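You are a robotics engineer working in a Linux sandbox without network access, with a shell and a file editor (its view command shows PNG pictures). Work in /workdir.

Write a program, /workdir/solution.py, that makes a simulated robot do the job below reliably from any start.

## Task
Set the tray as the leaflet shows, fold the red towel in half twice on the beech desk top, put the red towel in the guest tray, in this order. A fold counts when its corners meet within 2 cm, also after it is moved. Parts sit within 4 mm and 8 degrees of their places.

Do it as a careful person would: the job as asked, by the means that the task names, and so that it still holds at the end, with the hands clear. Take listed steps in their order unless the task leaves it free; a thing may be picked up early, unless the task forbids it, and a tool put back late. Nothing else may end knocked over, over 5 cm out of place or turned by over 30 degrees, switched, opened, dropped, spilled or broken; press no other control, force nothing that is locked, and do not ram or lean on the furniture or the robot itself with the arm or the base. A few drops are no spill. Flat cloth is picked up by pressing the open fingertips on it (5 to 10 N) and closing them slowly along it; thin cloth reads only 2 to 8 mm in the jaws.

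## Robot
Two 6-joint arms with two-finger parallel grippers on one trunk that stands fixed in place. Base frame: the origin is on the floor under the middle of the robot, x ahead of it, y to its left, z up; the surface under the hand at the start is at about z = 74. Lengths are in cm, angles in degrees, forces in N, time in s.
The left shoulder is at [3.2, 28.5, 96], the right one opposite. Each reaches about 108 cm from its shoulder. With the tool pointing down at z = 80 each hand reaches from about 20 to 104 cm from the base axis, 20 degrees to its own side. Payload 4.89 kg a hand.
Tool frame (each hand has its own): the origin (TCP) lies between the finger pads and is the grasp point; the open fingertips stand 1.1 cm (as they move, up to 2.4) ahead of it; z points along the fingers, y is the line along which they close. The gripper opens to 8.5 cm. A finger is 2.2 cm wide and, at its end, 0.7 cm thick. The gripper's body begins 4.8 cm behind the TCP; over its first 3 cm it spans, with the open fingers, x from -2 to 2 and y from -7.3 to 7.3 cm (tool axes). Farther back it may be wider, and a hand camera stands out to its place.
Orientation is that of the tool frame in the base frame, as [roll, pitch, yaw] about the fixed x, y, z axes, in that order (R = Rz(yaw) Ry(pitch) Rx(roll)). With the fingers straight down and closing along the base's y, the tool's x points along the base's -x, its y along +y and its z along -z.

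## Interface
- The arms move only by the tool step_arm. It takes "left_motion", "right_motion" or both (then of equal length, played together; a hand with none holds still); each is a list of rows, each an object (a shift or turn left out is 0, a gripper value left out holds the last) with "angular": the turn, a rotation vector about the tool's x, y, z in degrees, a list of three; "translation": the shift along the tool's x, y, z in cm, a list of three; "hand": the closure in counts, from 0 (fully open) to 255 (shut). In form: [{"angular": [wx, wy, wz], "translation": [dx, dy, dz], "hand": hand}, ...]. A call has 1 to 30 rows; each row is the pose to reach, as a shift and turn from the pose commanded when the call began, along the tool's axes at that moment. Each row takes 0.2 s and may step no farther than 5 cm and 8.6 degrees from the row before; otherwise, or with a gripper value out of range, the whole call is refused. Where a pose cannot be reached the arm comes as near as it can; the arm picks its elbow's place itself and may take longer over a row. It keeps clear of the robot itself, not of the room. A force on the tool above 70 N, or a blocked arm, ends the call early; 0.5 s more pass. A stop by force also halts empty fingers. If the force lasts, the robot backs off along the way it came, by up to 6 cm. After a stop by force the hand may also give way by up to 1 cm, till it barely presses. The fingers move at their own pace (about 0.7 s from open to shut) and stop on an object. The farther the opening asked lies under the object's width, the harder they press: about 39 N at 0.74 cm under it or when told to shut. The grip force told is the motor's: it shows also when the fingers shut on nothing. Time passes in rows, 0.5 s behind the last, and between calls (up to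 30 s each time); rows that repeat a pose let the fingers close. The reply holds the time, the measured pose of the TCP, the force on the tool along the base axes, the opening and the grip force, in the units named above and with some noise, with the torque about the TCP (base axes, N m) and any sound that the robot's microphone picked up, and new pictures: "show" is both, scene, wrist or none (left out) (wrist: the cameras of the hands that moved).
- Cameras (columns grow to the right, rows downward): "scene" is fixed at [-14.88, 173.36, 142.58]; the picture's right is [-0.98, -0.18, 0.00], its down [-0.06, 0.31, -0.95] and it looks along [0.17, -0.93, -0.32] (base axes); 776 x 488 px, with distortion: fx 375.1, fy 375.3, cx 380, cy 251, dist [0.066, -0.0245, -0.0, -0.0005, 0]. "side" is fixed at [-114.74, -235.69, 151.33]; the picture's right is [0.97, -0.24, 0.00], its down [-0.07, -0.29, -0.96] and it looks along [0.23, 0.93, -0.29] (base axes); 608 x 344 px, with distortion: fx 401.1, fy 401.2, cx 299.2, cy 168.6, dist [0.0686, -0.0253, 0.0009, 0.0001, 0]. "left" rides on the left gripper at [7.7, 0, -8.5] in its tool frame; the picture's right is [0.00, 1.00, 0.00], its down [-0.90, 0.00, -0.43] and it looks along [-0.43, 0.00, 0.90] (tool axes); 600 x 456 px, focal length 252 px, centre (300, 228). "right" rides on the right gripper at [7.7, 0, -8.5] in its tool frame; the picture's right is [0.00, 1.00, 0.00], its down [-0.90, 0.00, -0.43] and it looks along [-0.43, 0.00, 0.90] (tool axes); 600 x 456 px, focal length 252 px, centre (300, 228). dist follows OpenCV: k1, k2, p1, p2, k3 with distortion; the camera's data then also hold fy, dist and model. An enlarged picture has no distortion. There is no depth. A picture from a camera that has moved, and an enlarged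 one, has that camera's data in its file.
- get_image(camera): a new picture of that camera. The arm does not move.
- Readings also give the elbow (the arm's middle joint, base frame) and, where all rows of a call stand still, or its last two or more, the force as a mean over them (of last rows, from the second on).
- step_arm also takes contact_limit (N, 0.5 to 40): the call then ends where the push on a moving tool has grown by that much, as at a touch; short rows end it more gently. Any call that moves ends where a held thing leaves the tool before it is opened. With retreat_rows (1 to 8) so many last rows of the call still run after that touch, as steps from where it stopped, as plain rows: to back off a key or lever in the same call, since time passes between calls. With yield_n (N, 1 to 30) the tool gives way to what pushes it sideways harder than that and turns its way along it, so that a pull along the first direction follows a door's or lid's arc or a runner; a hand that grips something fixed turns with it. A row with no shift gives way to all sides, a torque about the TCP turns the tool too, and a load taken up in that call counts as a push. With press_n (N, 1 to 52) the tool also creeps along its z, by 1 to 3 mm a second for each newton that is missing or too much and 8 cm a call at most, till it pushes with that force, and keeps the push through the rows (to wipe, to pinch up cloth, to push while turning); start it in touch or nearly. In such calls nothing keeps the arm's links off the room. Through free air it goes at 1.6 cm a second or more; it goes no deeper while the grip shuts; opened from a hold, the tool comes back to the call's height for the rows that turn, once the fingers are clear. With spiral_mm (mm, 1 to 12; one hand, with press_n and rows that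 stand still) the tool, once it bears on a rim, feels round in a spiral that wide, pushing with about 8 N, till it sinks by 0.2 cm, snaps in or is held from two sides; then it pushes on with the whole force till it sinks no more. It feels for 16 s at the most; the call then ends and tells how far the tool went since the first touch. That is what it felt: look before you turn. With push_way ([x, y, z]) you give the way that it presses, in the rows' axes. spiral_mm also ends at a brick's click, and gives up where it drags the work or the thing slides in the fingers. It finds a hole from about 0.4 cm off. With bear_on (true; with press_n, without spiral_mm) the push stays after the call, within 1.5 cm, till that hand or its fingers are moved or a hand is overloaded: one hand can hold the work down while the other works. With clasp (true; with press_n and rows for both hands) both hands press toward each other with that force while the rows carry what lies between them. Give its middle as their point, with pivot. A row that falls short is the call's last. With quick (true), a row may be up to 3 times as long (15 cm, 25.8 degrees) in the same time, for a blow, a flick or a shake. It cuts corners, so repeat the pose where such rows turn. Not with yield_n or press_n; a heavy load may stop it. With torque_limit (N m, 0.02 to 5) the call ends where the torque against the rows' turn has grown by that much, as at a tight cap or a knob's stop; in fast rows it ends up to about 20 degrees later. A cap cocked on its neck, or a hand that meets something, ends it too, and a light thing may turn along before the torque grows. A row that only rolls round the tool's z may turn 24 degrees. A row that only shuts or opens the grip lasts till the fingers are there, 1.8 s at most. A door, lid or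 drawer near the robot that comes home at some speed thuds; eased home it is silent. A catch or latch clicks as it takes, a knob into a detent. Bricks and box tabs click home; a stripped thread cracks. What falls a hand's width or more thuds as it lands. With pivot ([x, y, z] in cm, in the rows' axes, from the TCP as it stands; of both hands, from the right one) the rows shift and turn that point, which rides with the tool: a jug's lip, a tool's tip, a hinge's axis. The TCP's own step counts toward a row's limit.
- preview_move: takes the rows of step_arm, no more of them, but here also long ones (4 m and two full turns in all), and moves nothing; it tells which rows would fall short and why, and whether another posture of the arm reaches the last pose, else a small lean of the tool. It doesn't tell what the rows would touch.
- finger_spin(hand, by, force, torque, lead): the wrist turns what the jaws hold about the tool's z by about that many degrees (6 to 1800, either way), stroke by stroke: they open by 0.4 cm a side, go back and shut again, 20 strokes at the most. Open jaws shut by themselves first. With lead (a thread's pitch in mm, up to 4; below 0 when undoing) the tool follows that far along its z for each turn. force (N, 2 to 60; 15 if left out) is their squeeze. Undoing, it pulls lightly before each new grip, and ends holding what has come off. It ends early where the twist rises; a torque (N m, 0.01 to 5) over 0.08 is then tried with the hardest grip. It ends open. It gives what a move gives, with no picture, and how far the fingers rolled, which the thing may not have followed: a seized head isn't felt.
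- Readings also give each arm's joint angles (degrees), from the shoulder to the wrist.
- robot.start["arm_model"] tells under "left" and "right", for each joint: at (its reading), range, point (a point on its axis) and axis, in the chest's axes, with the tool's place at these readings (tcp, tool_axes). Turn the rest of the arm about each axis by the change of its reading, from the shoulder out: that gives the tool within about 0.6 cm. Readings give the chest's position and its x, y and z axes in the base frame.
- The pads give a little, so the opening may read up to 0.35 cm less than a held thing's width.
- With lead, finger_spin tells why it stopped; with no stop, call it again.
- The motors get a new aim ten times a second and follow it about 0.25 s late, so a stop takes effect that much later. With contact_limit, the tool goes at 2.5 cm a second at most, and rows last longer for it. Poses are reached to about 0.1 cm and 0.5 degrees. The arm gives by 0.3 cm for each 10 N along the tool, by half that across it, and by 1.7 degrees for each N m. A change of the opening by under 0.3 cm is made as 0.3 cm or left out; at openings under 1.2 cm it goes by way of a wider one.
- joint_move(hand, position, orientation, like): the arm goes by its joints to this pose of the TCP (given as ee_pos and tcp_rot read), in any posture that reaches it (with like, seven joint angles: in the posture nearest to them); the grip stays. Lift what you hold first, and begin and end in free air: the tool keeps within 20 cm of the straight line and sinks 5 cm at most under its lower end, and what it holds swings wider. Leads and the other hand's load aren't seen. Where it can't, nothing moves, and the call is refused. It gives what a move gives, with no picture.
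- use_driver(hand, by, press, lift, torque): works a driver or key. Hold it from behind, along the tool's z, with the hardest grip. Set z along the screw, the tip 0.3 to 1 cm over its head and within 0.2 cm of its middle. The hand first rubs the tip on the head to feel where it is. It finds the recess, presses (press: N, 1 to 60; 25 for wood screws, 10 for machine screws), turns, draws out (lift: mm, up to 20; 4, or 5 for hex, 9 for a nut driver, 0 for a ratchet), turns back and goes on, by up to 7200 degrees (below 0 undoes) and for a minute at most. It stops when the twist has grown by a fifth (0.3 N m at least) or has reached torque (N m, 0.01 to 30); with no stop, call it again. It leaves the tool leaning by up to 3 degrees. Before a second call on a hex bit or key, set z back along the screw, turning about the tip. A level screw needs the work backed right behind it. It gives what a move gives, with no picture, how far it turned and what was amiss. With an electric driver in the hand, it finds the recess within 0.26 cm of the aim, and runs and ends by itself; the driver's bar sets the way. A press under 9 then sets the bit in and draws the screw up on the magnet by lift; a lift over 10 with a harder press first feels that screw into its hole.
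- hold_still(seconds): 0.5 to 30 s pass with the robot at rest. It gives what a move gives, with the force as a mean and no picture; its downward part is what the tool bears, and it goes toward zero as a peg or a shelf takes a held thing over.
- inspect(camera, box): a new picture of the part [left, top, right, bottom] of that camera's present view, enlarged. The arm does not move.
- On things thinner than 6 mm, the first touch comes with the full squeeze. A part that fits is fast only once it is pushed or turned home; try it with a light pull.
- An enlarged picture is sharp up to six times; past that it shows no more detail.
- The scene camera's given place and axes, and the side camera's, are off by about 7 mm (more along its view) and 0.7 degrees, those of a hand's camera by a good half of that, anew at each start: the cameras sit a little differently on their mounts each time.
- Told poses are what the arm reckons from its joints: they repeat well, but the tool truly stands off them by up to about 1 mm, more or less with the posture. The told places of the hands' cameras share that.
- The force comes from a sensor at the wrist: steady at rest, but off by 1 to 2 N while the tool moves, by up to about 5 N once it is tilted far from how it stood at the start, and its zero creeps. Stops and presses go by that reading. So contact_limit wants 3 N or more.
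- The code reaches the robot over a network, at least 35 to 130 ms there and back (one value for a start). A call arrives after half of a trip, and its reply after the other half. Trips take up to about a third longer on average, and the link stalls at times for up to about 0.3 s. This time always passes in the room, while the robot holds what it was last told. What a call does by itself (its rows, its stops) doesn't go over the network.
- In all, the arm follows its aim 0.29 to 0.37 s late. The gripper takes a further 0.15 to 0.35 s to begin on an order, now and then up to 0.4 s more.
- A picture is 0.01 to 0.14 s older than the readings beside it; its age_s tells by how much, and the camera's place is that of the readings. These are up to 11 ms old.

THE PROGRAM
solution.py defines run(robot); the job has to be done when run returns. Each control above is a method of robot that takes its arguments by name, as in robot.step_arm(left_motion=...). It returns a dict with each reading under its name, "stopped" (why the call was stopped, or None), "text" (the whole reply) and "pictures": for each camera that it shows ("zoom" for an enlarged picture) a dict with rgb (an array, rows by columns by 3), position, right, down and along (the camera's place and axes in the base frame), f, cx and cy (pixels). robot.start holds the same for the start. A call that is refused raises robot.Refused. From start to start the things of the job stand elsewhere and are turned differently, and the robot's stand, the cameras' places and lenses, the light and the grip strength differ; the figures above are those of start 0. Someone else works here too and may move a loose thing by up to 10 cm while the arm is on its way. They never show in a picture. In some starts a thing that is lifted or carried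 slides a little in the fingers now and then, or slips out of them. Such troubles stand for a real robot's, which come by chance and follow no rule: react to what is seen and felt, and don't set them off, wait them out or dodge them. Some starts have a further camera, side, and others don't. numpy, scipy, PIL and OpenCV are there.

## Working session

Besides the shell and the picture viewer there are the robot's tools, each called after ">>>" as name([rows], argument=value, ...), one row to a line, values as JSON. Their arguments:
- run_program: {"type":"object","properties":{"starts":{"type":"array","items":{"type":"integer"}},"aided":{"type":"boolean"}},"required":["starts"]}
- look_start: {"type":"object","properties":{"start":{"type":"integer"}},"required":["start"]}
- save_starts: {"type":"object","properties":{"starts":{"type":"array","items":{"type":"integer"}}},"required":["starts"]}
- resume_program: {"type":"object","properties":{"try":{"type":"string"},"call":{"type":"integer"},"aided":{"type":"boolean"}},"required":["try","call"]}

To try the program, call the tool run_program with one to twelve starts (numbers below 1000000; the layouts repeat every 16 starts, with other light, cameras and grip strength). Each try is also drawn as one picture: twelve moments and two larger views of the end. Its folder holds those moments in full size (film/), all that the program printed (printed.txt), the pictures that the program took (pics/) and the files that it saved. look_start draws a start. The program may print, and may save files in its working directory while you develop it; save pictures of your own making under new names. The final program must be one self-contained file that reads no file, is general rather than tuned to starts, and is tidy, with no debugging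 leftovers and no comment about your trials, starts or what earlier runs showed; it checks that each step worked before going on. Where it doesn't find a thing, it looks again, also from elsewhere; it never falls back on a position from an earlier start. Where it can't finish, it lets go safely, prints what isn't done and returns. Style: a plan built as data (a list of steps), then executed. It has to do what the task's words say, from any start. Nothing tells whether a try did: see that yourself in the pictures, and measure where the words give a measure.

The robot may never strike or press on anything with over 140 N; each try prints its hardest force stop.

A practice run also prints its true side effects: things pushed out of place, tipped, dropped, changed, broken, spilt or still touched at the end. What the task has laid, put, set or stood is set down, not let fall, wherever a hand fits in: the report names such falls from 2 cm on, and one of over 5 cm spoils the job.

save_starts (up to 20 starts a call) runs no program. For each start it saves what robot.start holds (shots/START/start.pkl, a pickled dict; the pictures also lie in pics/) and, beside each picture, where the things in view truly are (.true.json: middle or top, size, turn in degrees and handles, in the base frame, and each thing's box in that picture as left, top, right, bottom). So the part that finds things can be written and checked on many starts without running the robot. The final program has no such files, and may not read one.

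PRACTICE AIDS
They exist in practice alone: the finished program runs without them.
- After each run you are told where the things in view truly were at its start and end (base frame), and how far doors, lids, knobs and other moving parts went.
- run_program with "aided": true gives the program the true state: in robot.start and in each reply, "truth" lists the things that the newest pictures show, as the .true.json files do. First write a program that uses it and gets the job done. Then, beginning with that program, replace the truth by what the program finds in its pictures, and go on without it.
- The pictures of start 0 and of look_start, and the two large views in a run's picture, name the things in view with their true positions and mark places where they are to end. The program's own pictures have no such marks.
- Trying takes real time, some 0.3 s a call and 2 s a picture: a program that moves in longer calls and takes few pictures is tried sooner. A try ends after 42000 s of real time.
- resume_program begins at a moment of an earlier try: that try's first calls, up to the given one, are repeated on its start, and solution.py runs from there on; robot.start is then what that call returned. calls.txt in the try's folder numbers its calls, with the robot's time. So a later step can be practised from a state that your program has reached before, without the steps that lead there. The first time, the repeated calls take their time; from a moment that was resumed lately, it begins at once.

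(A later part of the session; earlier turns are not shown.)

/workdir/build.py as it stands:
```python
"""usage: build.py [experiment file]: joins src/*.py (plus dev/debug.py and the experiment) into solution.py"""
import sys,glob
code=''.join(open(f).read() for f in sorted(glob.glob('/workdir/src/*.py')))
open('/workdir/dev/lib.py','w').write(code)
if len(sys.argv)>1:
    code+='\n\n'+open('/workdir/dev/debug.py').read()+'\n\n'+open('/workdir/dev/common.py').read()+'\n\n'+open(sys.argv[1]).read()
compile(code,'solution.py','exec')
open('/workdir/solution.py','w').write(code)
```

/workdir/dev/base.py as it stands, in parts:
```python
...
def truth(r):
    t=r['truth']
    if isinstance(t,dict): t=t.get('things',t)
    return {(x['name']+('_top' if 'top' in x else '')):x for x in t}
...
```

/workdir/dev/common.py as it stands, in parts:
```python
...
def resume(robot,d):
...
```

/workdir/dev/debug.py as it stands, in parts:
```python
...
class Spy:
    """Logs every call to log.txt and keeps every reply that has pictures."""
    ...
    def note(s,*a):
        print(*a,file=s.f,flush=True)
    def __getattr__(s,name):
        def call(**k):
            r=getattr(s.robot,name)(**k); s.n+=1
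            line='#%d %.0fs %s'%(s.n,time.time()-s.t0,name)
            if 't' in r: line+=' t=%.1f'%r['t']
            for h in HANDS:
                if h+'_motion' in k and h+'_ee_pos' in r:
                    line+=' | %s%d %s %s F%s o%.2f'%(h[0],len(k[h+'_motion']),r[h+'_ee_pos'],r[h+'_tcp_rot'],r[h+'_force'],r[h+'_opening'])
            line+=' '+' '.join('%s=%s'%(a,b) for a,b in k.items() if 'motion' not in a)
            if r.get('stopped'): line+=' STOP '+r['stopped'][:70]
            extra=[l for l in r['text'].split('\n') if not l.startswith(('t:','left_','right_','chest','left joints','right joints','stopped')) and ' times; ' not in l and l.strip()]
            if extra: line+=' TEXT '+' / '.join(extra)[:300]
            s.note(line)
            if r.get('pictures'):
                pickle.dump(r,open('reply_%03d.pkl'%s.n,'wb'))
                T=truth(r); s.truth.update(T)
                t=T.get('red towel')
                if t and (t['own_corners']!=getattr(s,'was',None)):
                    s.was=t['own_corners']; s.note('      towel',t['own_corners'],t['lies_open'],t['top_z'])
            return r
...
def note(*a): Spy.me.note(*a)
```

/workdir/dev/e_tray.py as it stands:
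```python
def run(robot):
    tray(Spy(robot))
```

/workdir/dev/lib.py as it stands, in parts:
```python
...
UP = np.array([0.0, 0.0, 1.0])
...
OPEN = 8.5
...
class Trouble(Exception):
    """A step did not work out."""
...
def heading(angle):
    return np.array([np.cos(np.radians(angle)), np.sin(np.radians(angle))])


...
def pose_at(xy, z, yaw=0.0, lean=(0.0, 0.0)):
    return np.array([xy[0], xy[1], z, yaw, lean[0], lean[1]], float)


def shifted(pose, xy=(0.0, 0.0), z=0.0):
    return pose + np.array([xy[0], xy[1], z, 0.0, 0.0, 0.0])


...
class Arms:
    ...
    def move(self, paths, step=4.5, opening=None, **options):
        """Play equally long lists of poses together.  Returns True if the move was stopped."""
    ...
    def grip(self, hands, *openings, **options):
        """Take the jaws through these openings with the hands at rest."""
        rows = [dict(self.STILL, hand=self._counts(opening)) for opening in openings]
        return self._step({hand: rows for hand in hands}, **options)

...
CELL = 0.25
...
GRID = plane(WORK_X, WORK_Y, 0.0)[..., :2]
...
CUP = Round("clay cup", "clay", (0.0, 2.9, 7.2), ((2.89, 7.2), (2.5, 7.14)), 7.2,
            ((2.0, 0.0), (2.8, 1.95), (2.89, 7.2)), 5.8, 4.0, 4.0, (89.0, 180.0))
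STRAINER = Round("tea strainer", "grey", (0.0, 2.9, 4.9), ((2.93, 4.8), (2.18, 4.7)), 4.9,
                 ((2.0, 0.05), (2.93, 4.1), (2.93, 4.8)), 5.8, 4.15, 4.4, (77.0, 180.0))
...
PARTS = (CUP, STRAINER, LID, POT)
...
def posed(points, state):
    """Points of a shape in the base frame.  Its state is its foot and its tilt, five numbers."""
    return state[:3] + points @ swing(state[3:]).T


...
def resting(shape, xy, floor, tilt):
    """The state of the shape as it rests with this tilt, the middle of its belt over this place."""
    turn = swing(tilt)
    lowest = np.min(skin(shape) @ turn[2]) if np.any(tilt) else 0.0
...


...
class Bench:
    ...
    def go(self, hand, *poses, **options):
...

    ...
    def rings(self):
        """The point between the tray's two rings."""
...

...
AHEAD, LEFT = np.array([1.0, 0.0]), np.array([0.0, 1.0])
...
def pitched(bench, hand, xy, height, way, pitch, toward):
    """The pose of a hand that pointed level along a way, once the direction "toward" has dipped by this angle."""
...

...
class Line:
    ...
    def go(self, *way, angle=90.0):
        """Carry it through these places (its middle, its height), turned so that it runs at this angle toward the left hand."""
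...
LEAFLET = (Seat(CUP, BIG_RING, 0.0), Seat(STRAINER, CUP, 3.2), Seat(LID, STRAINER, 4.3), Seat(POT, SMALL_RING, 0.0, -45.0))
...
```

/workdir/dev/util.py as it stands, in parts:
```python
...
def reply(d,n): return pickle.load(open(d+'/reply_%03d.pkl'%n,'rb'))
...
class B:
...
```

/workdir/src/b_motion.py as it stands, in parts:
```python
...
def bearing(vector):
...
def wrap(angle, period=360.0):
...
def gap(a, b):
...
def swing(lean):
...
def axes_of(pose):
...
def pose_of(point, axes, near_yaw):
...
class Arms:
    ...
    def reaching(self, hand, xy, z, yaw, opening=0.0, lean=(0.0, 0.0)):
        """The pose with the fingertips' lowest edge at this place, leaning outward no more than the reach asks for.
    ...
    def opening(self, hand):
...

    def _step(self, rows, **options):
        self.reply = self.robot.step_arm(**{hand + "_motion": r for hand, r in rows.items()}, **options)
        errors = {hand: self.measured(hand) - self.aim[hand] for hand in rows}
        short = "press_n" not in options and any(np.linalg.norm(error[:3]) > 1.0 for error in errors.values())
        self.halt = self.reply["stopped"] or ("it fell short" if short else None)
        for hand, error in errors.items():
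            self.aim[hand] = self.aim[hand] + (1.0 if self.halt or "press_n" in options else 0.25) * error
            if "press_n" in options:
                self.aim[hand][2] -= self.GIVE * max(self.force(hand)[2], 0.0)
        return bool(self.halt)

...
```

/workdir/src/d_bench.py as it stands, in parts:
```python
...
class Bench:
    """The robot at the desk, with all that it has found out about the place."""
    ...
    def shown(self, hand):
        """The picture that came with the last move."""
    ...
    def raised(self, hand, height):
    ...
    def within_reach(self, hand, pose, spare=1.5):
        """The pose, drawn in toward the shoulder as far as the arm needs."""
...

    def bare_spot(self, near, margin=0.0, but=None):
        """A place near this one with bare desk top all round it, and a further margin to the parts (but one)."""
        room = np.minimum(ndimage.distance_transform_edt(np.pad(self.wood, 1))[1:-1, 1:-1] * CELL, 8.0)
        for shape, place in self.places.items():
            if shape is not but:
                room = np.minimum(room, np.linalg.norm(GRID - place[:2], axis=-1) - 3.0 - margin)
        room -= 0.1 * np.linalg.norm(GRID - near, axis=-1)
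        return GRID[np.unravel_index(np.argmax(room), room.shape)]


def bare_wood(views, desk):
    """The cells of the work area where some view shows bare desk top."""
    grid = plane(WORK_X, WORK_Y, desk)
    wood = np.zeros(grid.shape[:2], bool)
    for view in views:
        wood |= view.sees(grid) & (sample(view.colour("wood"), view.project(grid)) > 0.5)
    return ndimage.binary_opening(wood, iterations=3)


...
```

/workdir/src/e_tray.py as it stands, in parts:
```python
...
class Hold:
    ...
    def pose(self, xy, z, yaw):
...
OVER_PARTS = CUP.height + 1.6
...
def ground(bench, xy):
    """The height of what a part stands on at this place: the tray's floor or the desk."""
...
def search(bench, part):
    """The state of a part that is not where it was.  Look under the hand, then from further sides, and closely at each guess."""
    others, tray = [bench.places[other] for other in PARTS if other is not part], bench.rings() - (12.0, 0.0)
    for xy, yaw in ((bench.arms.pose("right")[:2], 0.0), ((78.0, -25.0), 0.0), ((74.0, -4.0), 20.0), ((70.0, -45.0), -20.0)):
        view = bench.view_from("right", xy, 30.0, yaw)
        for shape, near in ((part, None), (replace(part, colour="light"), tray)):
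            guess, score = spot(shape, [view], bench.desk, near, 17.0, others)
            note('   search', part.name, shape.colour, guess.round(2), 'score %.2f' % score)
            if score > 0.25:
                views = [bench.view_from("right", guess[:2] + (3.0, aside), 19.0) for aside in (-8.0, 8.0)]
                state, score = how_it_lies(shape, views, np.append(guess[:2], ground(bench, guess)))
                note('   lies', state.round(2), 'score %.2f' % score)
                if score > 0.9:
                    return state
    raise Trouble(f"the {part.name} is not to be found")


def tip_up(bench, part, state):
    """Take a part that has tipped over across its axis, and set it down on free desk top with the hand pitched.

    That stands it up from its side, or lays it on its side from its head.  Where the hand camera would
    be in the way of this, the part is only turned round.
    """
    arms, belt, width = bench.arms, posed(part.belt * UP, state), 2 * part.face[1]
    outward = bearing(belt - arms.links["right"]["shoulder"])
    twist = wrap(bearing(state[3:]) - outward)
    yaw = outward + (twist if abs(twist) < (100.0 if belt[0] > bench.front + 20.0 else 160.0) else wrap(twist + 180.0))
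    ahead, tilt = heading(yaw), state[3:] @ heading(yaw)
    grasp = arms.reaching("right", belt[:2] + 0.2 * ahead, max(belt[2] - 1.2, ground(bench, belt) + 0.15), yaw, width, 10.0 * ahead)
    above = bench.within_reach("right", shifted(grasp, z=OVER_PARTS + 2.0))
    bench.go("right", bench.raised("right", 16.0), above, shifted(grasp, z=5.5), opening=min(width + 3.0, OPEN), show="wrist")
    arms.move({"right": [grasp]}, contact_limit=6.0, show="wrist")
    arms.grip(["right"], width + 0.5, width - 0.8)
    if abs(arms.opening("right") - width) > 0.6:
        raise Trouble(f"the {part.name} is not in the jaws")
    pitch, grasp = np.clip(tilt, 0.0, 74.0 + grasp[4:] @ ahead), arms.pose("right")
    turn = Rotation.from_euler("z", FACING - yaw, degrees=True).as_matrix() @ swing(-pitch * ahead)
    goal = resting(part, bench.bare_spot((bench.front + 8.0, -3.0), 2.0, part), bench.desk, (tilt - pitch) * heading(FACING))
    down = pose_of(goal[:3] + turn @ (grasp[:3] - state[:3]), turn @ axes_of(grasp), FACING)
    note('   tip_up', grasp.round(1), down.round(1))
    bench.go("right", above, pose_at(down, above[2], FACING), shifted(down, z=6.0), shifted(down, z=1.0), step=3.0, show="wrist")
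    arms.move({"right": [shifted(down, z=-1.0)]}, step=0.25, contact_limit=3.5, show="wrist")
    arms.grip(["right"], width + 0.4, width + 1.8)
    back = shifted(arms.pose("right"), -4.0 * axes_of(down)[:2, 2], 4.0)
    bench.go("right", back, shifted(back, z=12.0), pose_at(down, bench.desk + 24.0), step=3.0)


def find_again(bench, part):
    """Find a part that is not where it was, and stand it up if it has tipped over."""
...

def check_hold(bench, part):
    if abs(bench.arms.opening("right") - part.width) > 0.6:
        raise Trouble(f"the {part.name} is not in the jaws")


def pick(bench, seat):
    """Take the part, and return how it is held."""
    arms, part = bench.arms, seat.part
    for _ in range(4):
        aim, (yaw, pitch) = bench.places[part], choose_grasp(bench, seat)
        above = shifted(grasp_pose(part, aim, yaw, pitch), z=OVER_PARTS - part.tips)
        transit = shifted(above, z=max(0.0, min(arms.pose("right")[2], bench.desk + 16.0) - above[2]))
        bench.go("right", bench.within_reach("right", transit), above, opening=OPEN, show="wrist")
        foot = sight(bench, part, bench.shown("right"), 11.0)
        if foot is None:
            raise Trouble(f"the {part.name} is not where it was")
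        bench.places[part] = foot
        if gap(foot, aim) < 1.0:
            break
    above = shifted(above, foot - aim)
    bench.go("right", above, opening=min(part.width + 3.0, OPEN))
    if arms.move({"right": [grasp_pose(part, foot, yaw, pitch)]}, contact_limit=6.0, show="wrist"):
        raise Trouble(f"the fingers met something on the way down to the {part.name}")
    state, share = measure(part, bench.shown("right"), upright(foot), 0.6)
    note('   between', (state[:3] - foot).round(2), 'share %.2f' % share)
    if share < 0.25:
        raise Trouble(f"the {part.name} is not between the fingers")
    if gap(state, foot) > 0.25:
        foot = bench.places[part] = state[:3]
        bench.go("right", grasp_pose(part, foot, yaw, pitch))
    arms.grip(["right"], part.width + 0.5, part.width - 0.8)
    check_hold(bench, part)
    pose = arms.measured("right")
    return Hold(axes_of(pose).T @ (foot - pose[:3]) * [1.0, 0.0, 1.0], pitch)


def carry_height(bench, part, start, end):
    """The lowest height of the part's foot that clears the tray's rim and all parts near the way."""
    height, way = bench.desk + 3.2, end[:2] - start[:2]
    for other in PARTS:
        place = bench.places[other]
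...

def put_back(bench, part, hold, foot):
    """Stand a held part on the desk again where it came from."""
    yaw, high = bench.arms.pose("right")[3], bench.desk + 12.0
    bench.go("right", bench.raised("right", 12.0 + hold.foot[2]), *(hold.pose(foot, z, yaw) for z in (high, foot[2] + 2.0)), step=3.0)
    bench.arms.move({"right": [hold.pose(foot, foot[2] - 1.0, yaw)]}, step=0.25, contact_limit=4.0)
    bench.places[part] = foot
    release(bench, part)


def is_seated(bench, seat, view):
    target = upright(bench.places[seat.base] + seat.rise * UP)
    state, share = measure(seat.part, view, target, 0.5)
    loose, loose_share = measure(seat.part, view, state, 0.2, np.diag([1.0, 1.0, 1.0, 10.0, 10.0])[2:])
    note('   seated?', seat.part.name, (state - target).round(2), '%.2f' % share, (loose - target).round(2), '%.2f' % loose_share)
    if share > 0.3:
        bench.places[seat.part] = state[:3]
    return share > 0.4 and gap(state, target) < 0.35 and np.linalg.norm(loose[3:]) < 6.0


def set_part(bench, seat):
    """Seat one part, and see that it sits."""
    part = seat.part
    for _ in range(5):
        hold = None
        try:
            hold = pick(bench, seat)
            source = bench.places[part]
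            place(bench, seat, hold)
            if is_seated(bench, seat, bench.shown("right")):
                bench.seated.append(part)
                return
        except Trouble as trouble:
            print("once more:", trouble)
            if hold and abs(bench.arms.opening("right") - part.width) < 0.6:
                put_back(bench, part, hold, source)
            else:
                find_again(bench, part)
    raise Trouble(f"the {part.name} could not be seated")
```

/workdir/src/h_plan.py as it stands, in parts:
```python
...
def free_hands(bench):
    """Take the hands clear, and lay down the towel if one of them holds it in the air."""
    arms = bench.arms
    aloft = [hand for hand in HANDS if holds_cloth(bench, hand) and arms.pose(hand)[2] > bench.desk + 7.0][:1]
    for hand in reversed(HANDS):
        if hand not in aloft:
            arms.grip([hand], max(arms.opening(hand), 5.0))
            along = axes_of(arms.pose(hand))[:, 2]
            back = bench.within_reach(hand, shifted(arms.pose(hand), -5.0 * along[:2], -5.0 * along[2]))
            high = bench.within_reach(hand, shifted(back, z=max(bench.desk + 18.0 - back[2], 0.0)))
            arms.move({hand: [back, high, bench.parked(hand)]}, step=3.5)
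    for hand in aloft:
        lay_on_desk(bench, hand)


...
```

```bash
cd /workdir && cat runs/039_start60/printed.txt
```

```text
150.0 (60.0, 2.0) right hand would fall short: row 4 (row 4: the arm would meet the robot's body; short by 2.6 cm and 18.0 degrees; no clear posture reaches the last pose from here; it does with the tool turned by [4.0, -2.0, 14.0] degrees about the base axes)
150.0 (60.0, -8.0) right hand would fall short: row 4 (row 4: the arm would meet the robot's body; short by 0.4 cm and 2.0 degrees; no clear posture reaches the last pose from here; it does with the tool turned by [4.0, -2.0, 14.0] degrees about the base axes)
150.0 (60.0, -18.0) every row is in reach
150.0 (70.0, 2.0) right hand would fall short: row 4 (row 4: the arm would meet the robot's body; short by 2.0 cm and 13.0 degrees; no clear posture reaches the last pose from here; it does with the tool turned by [4.0, -2.0, 14.0] degrees about the base axes)
150.0 (70.0, -8.0) every row is in reach
150.0 (70.0, -18.0) every row is in reach
165.0 (60.0, 2.0) every row is in reach
165.0 (60.0, -8.0) every row is in reach
165.0 (60.0, -18.0) every row is in reach
165.0 (70.0, 2.0) every row is in reach
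165.0 (70.0, -8.0) every row is in reach
165.0 (70.0, -18.0) every row is in reach
175.0 (60.0, 2.0) every row is in reach
175.0 (60.0, -8.0) every row is in reach
175.0 (60.0, -18.0) every row is in reach
175.0 (70.0, 2.0) every row is in reach
175.0 (70.0, -8.0) every row is in reach
175.0 (70.0, -18.0) every row is in reach
-140.0 (60.0, 2.0) every row is in reach
-140.0 (60.0, -8.0) every row is in reach
-140.0 (60.0, -18.0) every row is in reach
-140.0 (70.0, 2.0) every row is in reach
-140.0 (70.0, -8.0) every row is in reach
-140.0 (70.0, -18.0) every row is in reach
-120.0 (60.0, 2.0) every row is in reach
-120.0 (60.0, -8.0) every row is in reach
-120.0 (60.0, -18.0) every row is in reach
-120.0 (70.0, 2.0) every row is in reach
-120.0 (70.0, -8.0) every row is in reach
-120.0 (70.0, -18.0) every row is in reach
-90.0 (60.0, 2.0) every row is in reach
-90.0 (60.0, -8.0) every row is in reach
-90.0 (60.0, -18.0) every row is in reach
-90.0 (70.0, 2.0) every row is in reach
-90.0 (70.0, -8.0) every row is in reach
-90.0 (70.0, -18.0) every row is in reach
```

```bash
cd /workdir && sed -i 's/^FACING = 150.0.*/FACING = 172.0  # the yaw at which the hand, pitched nearly level with its camera up, points in from the desk'"'"'s front edge/; s/if score > 0.9:/if score > 0.8:/' src/e_tray.py && cat > dev/e_tip.py <<'E'
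def topple(bench,seat,xy,floor):
    hold=pick(bench,seat); arms=bench.arms; part=seat.part; p=arms.pose('right')
    down=pose_at(xy,floor+part.face[1]+.3,172.,-74*heading(172.))
    bench.go('right',shifted(p,z=11.),pose_at(xy,p[2]+11.,172.),shifted(down,z=8.),shifted(down,z=2.5),step=3.)
    arms.move({'right':[shifted(down,z=-1.)]},step=.25,contact_limit=3.5)
    arms.grip(['right'],part.width+.4,part.width+1.8); back=shifted(arms.pose('right'),-4*AHEAD,4.)
    bench.go('right',back,shifted(back,z=12.),pose_at(down,bench.desk+24.),step=3.)
def run(robot):
    robot=Spy(robot); S=os.getcwd().split('start')[-1]
    bench=resume(robot,'/workdir/runs/036_start'+S); bench.seated=[CUP]
    try:
        find_again(bench,STRAINER); note('STOOD',Spy.me.truth['tea strainer'])
        set_part(bench,LEAFLET[1])
        if S=='54':
            topple(bench,LEAFLET[3],bench.rings()+(-18.,5.),bench.desk+.5); set_part(bench,LEAFLET[3])
        note('done')
    except Trouble as t: note('TROUBLE',t)
E
python build.py dev/e_tip.py
```

```text
(no output)
```

>>> resume_program(try="036_start60", call=30, aided=true)

```text
start 60: the program ran to its end; ended at 133 s after 21 calls; force stops 0; side effects: none; picture: runs/040_start60/film.png
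truly, at the start (base frame, cm): clay cup middle [82.0, -17.1, 77.6], turned -37.0 degrees; tea strainer middle [90.6, -7.4, 76.4], turned -94.0 degrees; clay lid middle [72.0, -10.8, 75.5], turned 74.0 degrees; sugar pot middle [64.0, -23.6, 76.8], turned -155.0 degrees; red towel middle [78.2, 21.3, 76.1], its own corners [[72.0, 18.8, 74.1], [78.0, 11.3, 74.1], [82.8, 35.0, 74.1], [69.2, 23.8, 74.1]], 29% lying open; beech desk top top [87.8, -6.0, 74.0], turned -90.0 degrees; guest tray top [74.0, -40.5, 74.5], turned -90.0 degrees; guest tray middle [79.6, -40.5, 75.0], turned -90.0 degrees
truly, at the end (base frame, cm): clay cup middle [92.1, -44.9, 78.1], turned -37.0 degrees; tea strainer middle [61.5, 0.3, 76.5], turned -107.0 degrees; clay lid middle [72.0, -10.8, 75.5], turned 74.0 degrees; sugar pot middle [64.0, -23.6, 76.8], turned -155.0 degrees; red towel middle [78.2, 21.3, 76.1], its own corners [[72.0, 18.8, 74.1], [78.0, 11.3, 74.1], [82.8, 35.0, 74.1], [69.2, 23.8, 74.1]], 29% lying open; beech desk top top [87.8, -6.0, 74.0], turned -90.0 degrees; guest tray top [74.0, -40.5, 74.5], turned -90.0 degrees; guest tray leaflet middle [107.8, -6.1, 87.3], turned -90.0 degrees
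```

>>> resume_program(try="036_start54", call=29, aided=true)

```text
start 54: the program ran to its end; ended at 236 s after 66 calls; force stops 0; side effects: gt sugar is still touched; picture: runs/041_start54/film.png
truly, at the start (base frame, cm): clay cup middle [89.5, -15.3, 77.6], turned 175.0 degrees; tea strainer middle [89.2, -4.9, 76.4], turned 32.0 degrees; clay lid middle [69.2, -18.0, 75.5], turned -125.0 degrees; sugar pot middle [79.1, -23.5, 76.8], turned -153.0 degrees; red towel middle [81.5, 23.8, 75.7], its own corners [[74.1, 16.3, 74.1], [84.9, 15.6, 74.1], [86.3, 40.2, 74.1], [69.9, 29.2, 74.1]], 37% lying open; beech desk top top [92.8, -6.0, 74.0], turned -90.0 degrees; guest tray top [79.0, -40.5, 74.5], turned -90.0 degrees; guest tray middle [84.6, -40.5, 75.0], turned -90.0 degrees
truly, at the end (base frame, cm): clay cup middle [97.1, -45.1, 78.1], turned -154.0 degrees; tea strainer middle [97.1, -45.1, 80.1], turned 91.0 degrees; clay lid middle [69.2, -18.0, 75.5], turned -125.0 degrees; sugar pot middle [79.2, -35.2, 87.6], turned 67.0 degrees; red towel middle [81.5, 23.8, 75.7], its own corners [[74.1, 16.3, 74.1], [84.9, 15.6, 74.1], [86.3, 40.2, 74.1], [69.9, 29.2, 74.1]], 37% lying open; beech desk top top [92.8, -6.0, 74.0], turned -90.0 degrees; guest tray top [79.0, -40.5, 74.5], turned -90.0 degrees; guest tray middle [84.6, -40.5, 75.0], turned -90.0 degrees
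once more: the right hand was stopped: stopped in row 4 (right hand): the held thing left the tool; the commanded pose is now the measured one
```

```bash
cd /workdir; for d in runs/040_start60 runs/041_start54; do grep -v "^#\|towel \[\[" $d/log.txt | cut -c1-200; grep "STOP\|TEXT" $d/log.txt | cut -c1-200; cat $d/printed.txt; echo; done
```

```text
   search tea strainer grey [89.5  -5.5  74.04] score 0.61
   lies [ 90.22  -4.    78.84 180.     0.  ] score 1.13
   tip_up [90.1 -4.  76.3 -0.  10.  -0. ] [ 62.2  -0.2  77.3 172.   73.3 -10.3]
   search tea strainer grey [60.75 -0.75 74.04] score 0.71
   lies [ 5.880e+01 -3.000e-02  7.597e+01 -7.700e+01  0.000e+00] score 1.03
   tip_up [ 6.320e+01 -0.000e+00  7.790e+01  1.801e+02 -1.000e+01  1.000e-01] [ 63.1  -0.4  78.8 172.1  66.4  -9.2]
TROUBLE the right hand was stopped: stopped in row 5 (right hand): the held thing left the tool; the commanded pose is now the measured one
#10 25s step_arm t=104.5 | r8 [62.19, -0.19, 77.14] [-179.4, -74.1, -8.6] F[4.0, 1.5, 2.6] o5.77 contact_limit=3.5 show=wrist STOP stopped in row 7 (right hand): the force on the tool changed by as mu
#21 47s step_arm t=133.4 | r17 [63.24, -0.13, 88.61] [179.5, 6.1, -3.0] F[-0.1, 0.1, -0.2] o4.87 show=wrist STOP stopped in row 5 (right hand): the held thing left the tool; the comma

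   search tea strainer grey [88.75 -8.75 74.02] score 0.70
   lies [89.11 -6.44 75.95  0.   77.  ] score 0.94
   tip_up [ 89.1 -10.9  77.9  90.    0.   10. ] [ 69.4  -2.9  78.8 172.   66.4  -9.3]
   search tea strainer grey [70.25 -3.   74.02] score 0.97
   lies [70.25 -3.06 74.02  0.    0.  ] score 1.47
STOOD {'name': 'tea strainer', 'centre': [70.2, -3.0, 76.4], 'size': [5.8, 5.8, 4.9], 'yaw': 117.0, 'tilt': 0, 'foot_top_z': [74.0, 78.9]}
   sight tea strainer [70.27 -3.07 74.02] was [70.25 -3.06 74.02] share 0.88 score 0.97
   between [ 0.05 -0.    0.  ] share 0.91
   search tea strainer grey [74.5  -2.75 74.02] score 0.78
   lies [ 72.62  -2.71  75.95 -75.83 -13.37] score 1.05
   tip_up [76.7 -2.  77.9 10.   9.8  1.7] [ 70.4  -3.   77.9 172.   -9.9   1.4]
   search tea strainer grey [71.5  -3.5  74.02] score 0.61
   lies [ 74.52  -4.    75.95  75.83 -13.37] score 0.91
   tip_up [ 70.2  -3.3  77.9 -10.    9.8  -1.8] [ 69.4  -2.9  78.8 172.1  66.4  -9.3]
   search tea strainer grey [70.25 -3.   74.02] score 0.97
   lies [70.25 -3.06 74.02  0.    0.  ] score 1.45
   sight tea strainer [70.32 -3.09 74.02] was [70.25 -3.06 74.02] share 0.86 score 0.98
   between [0.04 0.   0.  ] share 0.94
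   held tea strainer [ 0.05 -0.07  0.    0.    0.  ] 0.76 [ 0.02 -0.07  0.04  0.05  0.  ] 0.74
   sight clay cup [ 97.09 -45.19  74.52] was [ 97.12 -45.16  74.52] share 0.54 score 0.65
   held tea strainer [ 0.04 -0.05  0.    0.    0.  ] 0.71 [-0.05 -0.05  0.08 -0.32 -0.  ] 0.72
   seat error [ 0.12  0.03 -0.01 -0.1   0.2   0.09]
   seated? tea strainer [ 0.03 -0.03  0.    0.    0.  ] 0.72 [-0.09 -0.01  0.09 -0.78  0.26] 0.76
   sight sugar pot [ 79.19 -23.66  74.02] was [ 79.16 -23.65  74.02] share 0.80 score 0.75
   between [-0.02 -0.03  0.  ] share 0.65
TROUBLE the right hand was stopped: it fell short
#9 20s step_arm t=100.2 | r8 [69.29, -2.86, 78.98] [-180.0, -67.1, -8.1] F[-1.7, -0.8, -1.0] o5.74 contact_limit=3.5 show=wrist STOP stopped in row 5 (right hand): the force on the tool changed by as 
#21 38s step_arm t=124.5 | r4 [70.05, -3.06, 87.0] [179.8, 5.1, 179.8] F[0.1, -0.2, -0.7] o4.86  STOP stopped in row 4 (right hand): the held thing left the tool; the comma
#30 58s step_arm t=146.0 | r8 [70.43, -3.06, 77.87] [-179.9, 10.1, -7.9] F[1.0, 0.0, 0.5] o5.74 contact_limit=3.5 show=wrist STOP stopped in row 6 (right hand): the force on the tool changed by as muc
#42 87s step_arm t=179.7 | r9 [69.38, -2.87, 78.77] [-179.4, -67.2, -8.7] F[-1.1, 0.2, -0.6] o5.74 contact_limit=3.5 show=wrist STOP stopped in row 7 (right hand): the force on the tool changed by as 
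#58 116s step_arm t=215.4 | r7 [97.04, -45.16, 83.83] [179.9, 5.2, 179.9] F[0.9, 0.3, 0.6] o5.81 contact_limit=3.5 STOP stopped in row 7 (right hand): the force on the tool changed by as muc
#66 132s step_arm t=236.1 | r23 [79.16, -35.19, 88.97] [179.6, -2.5, -10.0] F[0.4, -0.3, -1.0] o4.33  TEXT right hand out of reach, approached as far as the arm can: row 11 (row 11: joint 6 at its end
once more: the right hand was stopped: stopped in row 4 (right hand): the held thing left the tool; the commanded pose is now the measured one
```

```bash
cd /workdir && python - <<'E'
p='/workdir/src/d_bench.py'; s=open(p).read()
a=s.index('    def bare_spot'); b=s.index('def bare_wood')
s=s[:a]+'''    def bare_spot(self, near, but=None):
        """A place near this one with bare desk top all round it, and no part (but one) between it and the front edge."""
        room = np.minimum(ndimage.distance_transform_edt(np.pad(self.wood, 1))[1:-1, 1:-1] * CELL, 8.0)
        for shape, place in self.places.items():
            if shape is not but:
                room = np.minimum(room, np.linalg.norm(np.minimum(GRID - place[:2], (0.0, np.inf)), axis=-1) - 3.0)
        room -= 0.15 * np.linalg.norm(GRID - near, axis=-1)
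        return GRID[np.unravel_index(np.argmax(room), room.shape)]


'''+s[b:]
open(p,'w').write(s)
p='/workdir/src/b_motion.py'; s=open(p).read()
s=s.replace('''    def _step(self, rows''','''    def holds_part(self, hand):
        """Whether the jaws press on something thicker than cloth."""
        return self.reply[hand + "_grasp_force"] > 6.0 and self.opening(hand) > 1.6

    def _step(self, rows''')
open(p,'w').write(s)
p='/workdir/src/e_tray.py'; s=open(p).read()
s=s.replace('''FACING = 172.0  # the yaw at which the hand, pitched nearly level with its camera up, points in from the desk's front edge
''','''SQUEEZE = 0.4  # how far under a part's width the jaws are told to close
''')
a=s.index('def tip_up'); b=s.index('def pick(')
s=s[:a]+'''def check_hold(bench, part):
    if not bench.arms.holds_part("right"):
        raise Trouble(f"the {part.name} is not in the jaws")


def let_down(bench):
    """Lower the right hand till what it holds bears on something, and open the jaws."""
    arms = bench.arms
    arms.move({"right": [shifted(arms.pose("right"), z=bench.desk - arms.pose("right")[2])]}, step=0.3, contact_limit=3.5)
    arms.grip(["right"], arms.opening("right") + 0.4, arms.opening("right") + 1.8)


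def tip_up(bench, part, state):
    """Take a part that has tipped over across its axis, and set it down on free desk top with the hand pitched.

    That stands it up from its side, or lays it on its side from its head.  Where the hand camera would
    be in the way of this, the part is only turned round.
    """
    arms, belt, width = bench.arms, posed(part.belt * UP, state), 2 * part.face[1]
    xy, shoulder = bench.bare_spot((bench.front + 15.0, -3.0), part), arms.links["right"]["shoulder"][:2]
    outward, facing = bearing(belt[:2] - shoulder), bearing(xy - shoulder) + 150.0
    twist = wrap(bearing(state[3:]) - outward)
    yaw = outward + (twist if abs(twist) < (100.0 if belt[0] > bench.front + 22.0 else 165.0) else wrap(twist + 180.0))
    ahead, tilt = heading(yaw), state[3:] @ heading(yaw)
    grasp = arms.reaching("right", belt[:2] + 0.2 * ahead, max(belt[2] - 1.2, ground(bench, belt) + 0.15), yaw, width, 10.0 * ahead)
    above = bench.within_reach("right", shifted(grasp, z=OVER_PARTS))
    bench.go("right", bench.raised("right", 16.0), above, shifted(grasp, z=5.5), opening=min(width + 3.0, OPEN))
    arms.move({"right": [grasp]}, contact_limit=6.0)
    arms.grip(["right"], width + 0.5, width - SQUEEZE)
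    check_hold(bench, part)
    pitch, grasp = np.clip(tilt, 0.0, 74.0 + grasp[4:] @ ahead), arms.pose("right")
    turn = Rotation.from_euler("z", facing - yaw, degrees=True).as_matrix() @ swing(-pitch * ahead)
    goal = resting(part, xy, bench.desk, (tilt - pitch) * heading(facing))
    down = pose_of(goal[:3] + turn @ (grasp[:3] - state[:3]), turn @ axes_of(grasp), facing)
    note('   tip_up', grasp.round(1), down.round(1))
    transit = [above, pose_at(down, above[2], yaw)] if gap(grasp, down) > 6.0 else [shifted(grasp, z=3.0)]
    bench.go("right", *transit, pose_at(down, down[2] + 3.5, facing), shifted(down, z=2.5), shifted(down, z=1.0), step=3.0)
    let_down(bench)
    back = shifted(arms.pose("right"), -4.0 * axes_of(down)[:2, 2], 4.0)
    bench.go("right", back, shifted(back, z=12.0), pose_at(down, bench.desk + 24.0), step=3.0)


def find_again(bench, part):
    """Find a part that is not where it was, and stand it up if it has tipped over."""
    for _ in range(5):
        if bench.arms.holds_part("right"):
            let_down(bench)
        bench.go("right", bench.raised("right", 17.0), opening=OPEN)
        state = search(bench, part)
        bench.places[part] = state[:3]
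        if not np.any(state[3:]):
            return
        tip_up(bench, part, state)
    raise Trouble(f"the {part.name} does not stay upright")


'''+s[b:]
s=s.replace('''    arms.grip(["right"], part.width + 0.5, part.width - 0.8)
    check_hold(bench, part)
''','''    arms.grip(["right"], part.width + 0.5, part.width - SQUEEZE)
    check_hold(bench, part)
''')
a=s.index('def put_back'); b=s.index('def is_seated')
s=s[:a]+'''def put_back(bench, hold, foot):
    """Stand a held part on the desk again where it came from."""
    yaw, high = bench.arms.pose("right")[3], bench.desk + 12.0
    bench.go("right", bench.raised("right", 12.0 + hold.foot[2]), *(hold.pose(foot, z, yaw) for z in (high, foot[2] + 2.0)), step=3.0)
    let_down(bench)


'''+s[b:]
a=s.index('def set_part')
s=s[:a]+'''def set_part(bench, seat):
    """Seat one part, and see that it sits."""
    part, hold, source, lost = seat.part, None, None, False
    for _ in range(7):
        try:
            if hold and bench.arms.holds_part("right"):
                put_back(bench, hold, source)
            hold = None
            if lost:
                find_again(bench, part)
            hold, source, lost = pick(bench, seat), bench.places[part], False
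            place(bench, seat, hold)
            if is_seated(bench, seat, bench.shown("right")):
                bench.seated.append(part)
                return
        except Trouble as trouble:
            print("once more:", trouble)
            lost = True
    raise Trouble(f"the {part.name} could not be seated")
'''
open(p,'w').write(s)
p='/workdir/src/h_plan.py'; s=open(p).read()
s=s.replace('''    arms = bench.arms
    aloft =''','''    arms = bench.arms
    if arms.holds_part("right"):
        let_down(bench)
    aloft =''')
s=s.replace('"""Take the hands clear, and lay down the towel if one of them holds it in the air."""','"""Set down what the hands hold, and take them clear."""')
open(p,'w').write(s)
p='/workdir/dev/debug.py'; s=open(p).read()
s=s.replace("F%s o%.2f'%(","F%s o%.2f g%.0f'%(").replace("r[h+'_opening'])","r[h+'_opening'],r[h+'_grasp_force'])"); open(p,'w').write(s)
E
cat > dev/e_tip.py <<'E'
def topple(bench,seat,xy,floor):
    hold=pick(bench,seat); arms=bench.arms; part=seat.part; p=arms.pose('right'); f=bearing(xy-(3.2,-28.5))+150
    down=pose_at(xy,floor+part.face[1]+.3,f,-74*heading(f))
    bench.go('right',shifted(p,z=11.),pose_at(xy,p[2]+11.,f),shifted(down,z=8.),shifted(down,z=2.5),step=3.)
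    let_down(bench); back=shifted(arms.pose('right'),4*heading(f),4.)
    bench.go('right',back,shifted(back,z=12.),pose_at(down,bench.desk+24.),step=3.)
def run(robot):
    robot=Spy(robot); S=os.getcwd().split('start')[-1]
    bench=resume(robot,'/workdir/runs/036_start'+S); bench.seated=[CUP]
    try:
        set_part(bench,LEAFLET[1]); set_part(bench,LEAFLET[2])
        if S=='54': topple(bench,LEAFLET[3],bench.rings()+(-18.,0.),bench.desk+.5)
        else: topple(bench,LEAFLET[3],np.array([72.,-10.]),bench.desk)
        set_part(bench,LEAFLET[3])
        note('done')
    except Trouble as t: note('TROUBLE',t)
E
python build.py dev/e_tip.py; cd dev; python - <<'E'
from util import *
for d in sorted(glob.glob('/workdir/runs/03[256]_*')):
    try: b=B(d)
    except Exception as e: continue
    r=reply(d,1); T=truth(r)
    for x in PARTS:
        if x.name in T: b.places[x]=np.array(T[x.name]['centre'])
    print(d[-11:],b.front,[Bench.bare_spot(b,(b.front+15,-3.),x).tolist() for x in (STRAINER,)],Bench.bare_spot(b,(70,-12.)),[b.places[x][:2].round().tolist() for x in PARTS])
E
```

```text
032_start48 57.25 [[72.25, -2.75]] [70.   -2.75] [[91.0, -11.0], [79.0, -22.0], [61.0, -14.0], [69.0, -15.0]]
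032_start49 57.25 [[71.5, -4.75]] [70.   -6.75] [[72.0, -27.0], [83.0, -27.0], [65.0, -18.0], [88.0, -18.0]]
032_start50 57.25 [[68.0, -8.75]] [67.  -9.5] [[92.0, -16.0], [74.0, -1.0], [74.0, -18.0], [88.0, -8.0]]
032_start51 57.25 [[72.25, 2.5]] [ 64.5  -13.25] [[82.0, -18.0], [72.0, -5.0], [66.0, -24.0], [88.0, -25.0]]
032_start54 62.25 [[77.25, -3.0]] [70. -7.] [[90.0, -15.0], [89.0, -5.0], [69.0, -18.0], [79.0, -24.0]]
032_start63 62.25 [[72.0, -5.25]] [69.75 -3.5 ] [[91.0, -3.0], [78.0, -11.0], [82.0, 0.0], [86.0, -15.0]]
035_start52 57.25 [[67.5, 1.25]] [ 65. -21.] [[90.0, -16.0], [76.0, -22.0], [64.0, -10.0], [78.0, -13.0]]
035_start53 57.25 [[71.5, -2.25]] [ 64.25 -11.5 ] [[84.0, -24.0], [75.0, -10.0], [72.0, -19.0], [83.0, -14.0]]
035_start55 57.25 [[67.0, -6.75]] [66.75 -9.25] [[78.0, -9.0], [74.0, 2.0], [68.0, -20.0], [86.0, -10.0]]
035_start56 57.25 [[65.75, -6.25]] [65.75 -6.5 ] [[91.0, -14.0], [89.0, -5.0], [71.0, -16.0], [73.0, 2.0]]
035_start57 57.25 [[67.25, -2.0]] [ 69.75 -12.  ] [[92.0, -14.0], [83.0, -15.0], [78.0, -5.0], [77.0, -24.0]]
035_start58 57.25 [[72.25, 1.25]] [ 65. -21.] [[80.0, -14.0], [91.0, -12.0], [67.0, -10.0], [76.0, -24.0]]
036_start52 57.25 [[67.25, 1.25]] [ 65. -21.] [[90.0, -16.0], [76.0, -22.0], [64.0, -10.0], [78.0, -13.0]]
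036_start54 62.25 [[77.25, -3.0]] [70. -7.] [[90.0, -15.0], [89.0, -5.0], [69.0, -18.0], [79.0, -24.0]]
036_start58 57.25 [[72.25, 1.25]] [ 65. -21.] [[80.0, -14.0], [91.0, -12.0], [67.0, -10.0], [76.0, -24.0]]
036_start59 57.5 [[72.5, 3.25]] [70.    3.25] [[90.0, -11.0], [78.0, -8.0], [66.0, -17.0], [66.0, -8.0]]
036_start60 57.5 [[72.5, 0.25]] [64.25 -3.  ] [[82.0, -17.0], [91.0, -7.0], [72.0, -11.0], [64.0, -24.0]]
036_start61 57.25 [[68.0, -8.0]] [68.   -8.25] [[84.0, -1.0], [73.0, 3.0], [73.0, -18.0], [83.0, -11.0]]
```

>>> resume_program(try="036_start60", call=22, aided=true)

```text
start 60: the program ran to its end; ended at 181 s after 48 calls; force stops 0; side effects: gt sugar is still touched; picture: runs/042_start60/film.png
truly, at the start (base frame, cm): clay cup middle [82.0, -17.1, 77.6], turned -37.0 degrees; tea strainer middle [90.6, -7.4, 76.4], turned -94.0 degrees; clay lid middle [72.0, -10.8, 75.5], turned 74.0 degrees; sugar pot middle [64.0, -23.6, 76.8], turned -155.0 degrees; red towel middle [78.2, 21.3, 76.1], its own corners [[72.0, 18.8, 74.1], [78.0, 11.3, 74.1], [82.8, 35.0, 74.1], [69.2, 23.8, 74.1]], 29% lying open; beech desk top top [87.8, -6.0, 74.0], turned -90.0 degrees; guest tray top [74.0, -40.5, 74.5], turned -90.0 degrees; guest tray middle [79.6, -40.5, 75.0], turned -90.0 degrees
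truly, at the end (base frame, cm): clay cup middle [92.1, -44.9, 78.1], turned -37.0 degrees; tea strainer middle [92.0, -44.9, 80.1], turned -173.0 degrees; clay lid middle [92.1, -44.9, 83.4], turned 79.0 degrees; sugar pot middle [73.2, -10.3, 80.9], turned 72.0 degrees; red towel middle [78.2, 21.3, 76.1], its own corners [[72.0, 18.8, 74.1], [78.0, 11.3, 74.1], [82.8, 35.0, 74.1], [69.2, 23.8, 74.1]], 29% lying open; beech desk top top [87.8, -6.0, 74.0], turned -90.0 degrees; guest tray top [74.0, -40.5, 74.5], turned -90.0 degrees; guest tray middle [79.6, -40.5, 75.0], turned -90.0 degrees; guest tray leaflet middle [107.8, -6.1, 87.3], turned -90.0 degrees
once more: the right hand was stopped: stopped in row 6 (right hand): the held thing left the tool; the commanded pose is now the measured one
once more: the right hand was stopped: stopped in row 23 (right hand): the arm was blocked (forearm on something outside); the commanded pose is now the measured one
```

>>> resume_program(try="036_start54", call=22, aided=true)

```text
start 54: the program ran to its end; ended at 257 s after 77 calls; force stops 0; side effects: gt sugar is still touched; picture: runs/043_start54/film.png
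truly, at the start (base frame, cm): clay cup middle [89.5, -15.3, 77.6], turned 175.0 degrees; tea strainer middle [89.2, -4.9, 76.4], turned 32.0 degrees; clay lid middle [69.2, -18.0, 75.5], turned -125.0 degrees; sugar pot middle [79.1, -23.5, 76.8], turned -153.0 degrees; red towel middle [81.5, 23.8, 75.7], its own corners [[74.1, 16.3, 74.1], [84.9, 15.6, 74.1], [86.3, 40.2, 74.1], [69.9, 29.2, 74.1]], 37% lying open; beech desk top top [92.8, -6.0, 74.0], turned -90.0 degrees; guest tray top [79.0, -40.5, 74.5], turned -90.0 degrees; guest tray middle [84.6, -40.5, 75.0], turned -90.0 degrees
truly, at the end (base frame, cm): clay cup middle [97.1, -45.1, 78.1], turned -154.0 degrees; tea strainer middle [97.1, -45.1, 80.1], turned -59.0 degrees; clay lid middle [97.2, -45.2, 83.4], turned -125.0 degrees; sugar pot middle [80.0, -41.2, 82.0], turned 48.0 degrees; red towel middle [81.5, 23.8, 75.7], its own corners [[74.1, 16.3, 74.1], [84.9, 15.6, 74.1], [86.3, 40.2, 74.1], [69.9, 29.2, 74.1]], 37% lying open; beech desk top top [92.8, -6.0, 74.0], turned -90.0 degrees; guest tray top [79.0, -40.5, 74.5], turned -90.0 degrees; guest tray middle [84.6, -40.5, 75.0], turned -90.0 degrees
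once more: the right hand was stopped: stopped in row 3 (right hand): the held thing left the tool; the commanded pose is now the measured one
once more: the right hand was stopped: stopped in row 11 (right hand): the held thing left the tool; the commanded pose is now the measured one
once more: the right hand was stopped: stopped in row 4 (right hand): the held thing left the tool; the commanded pose is now the measured one
```

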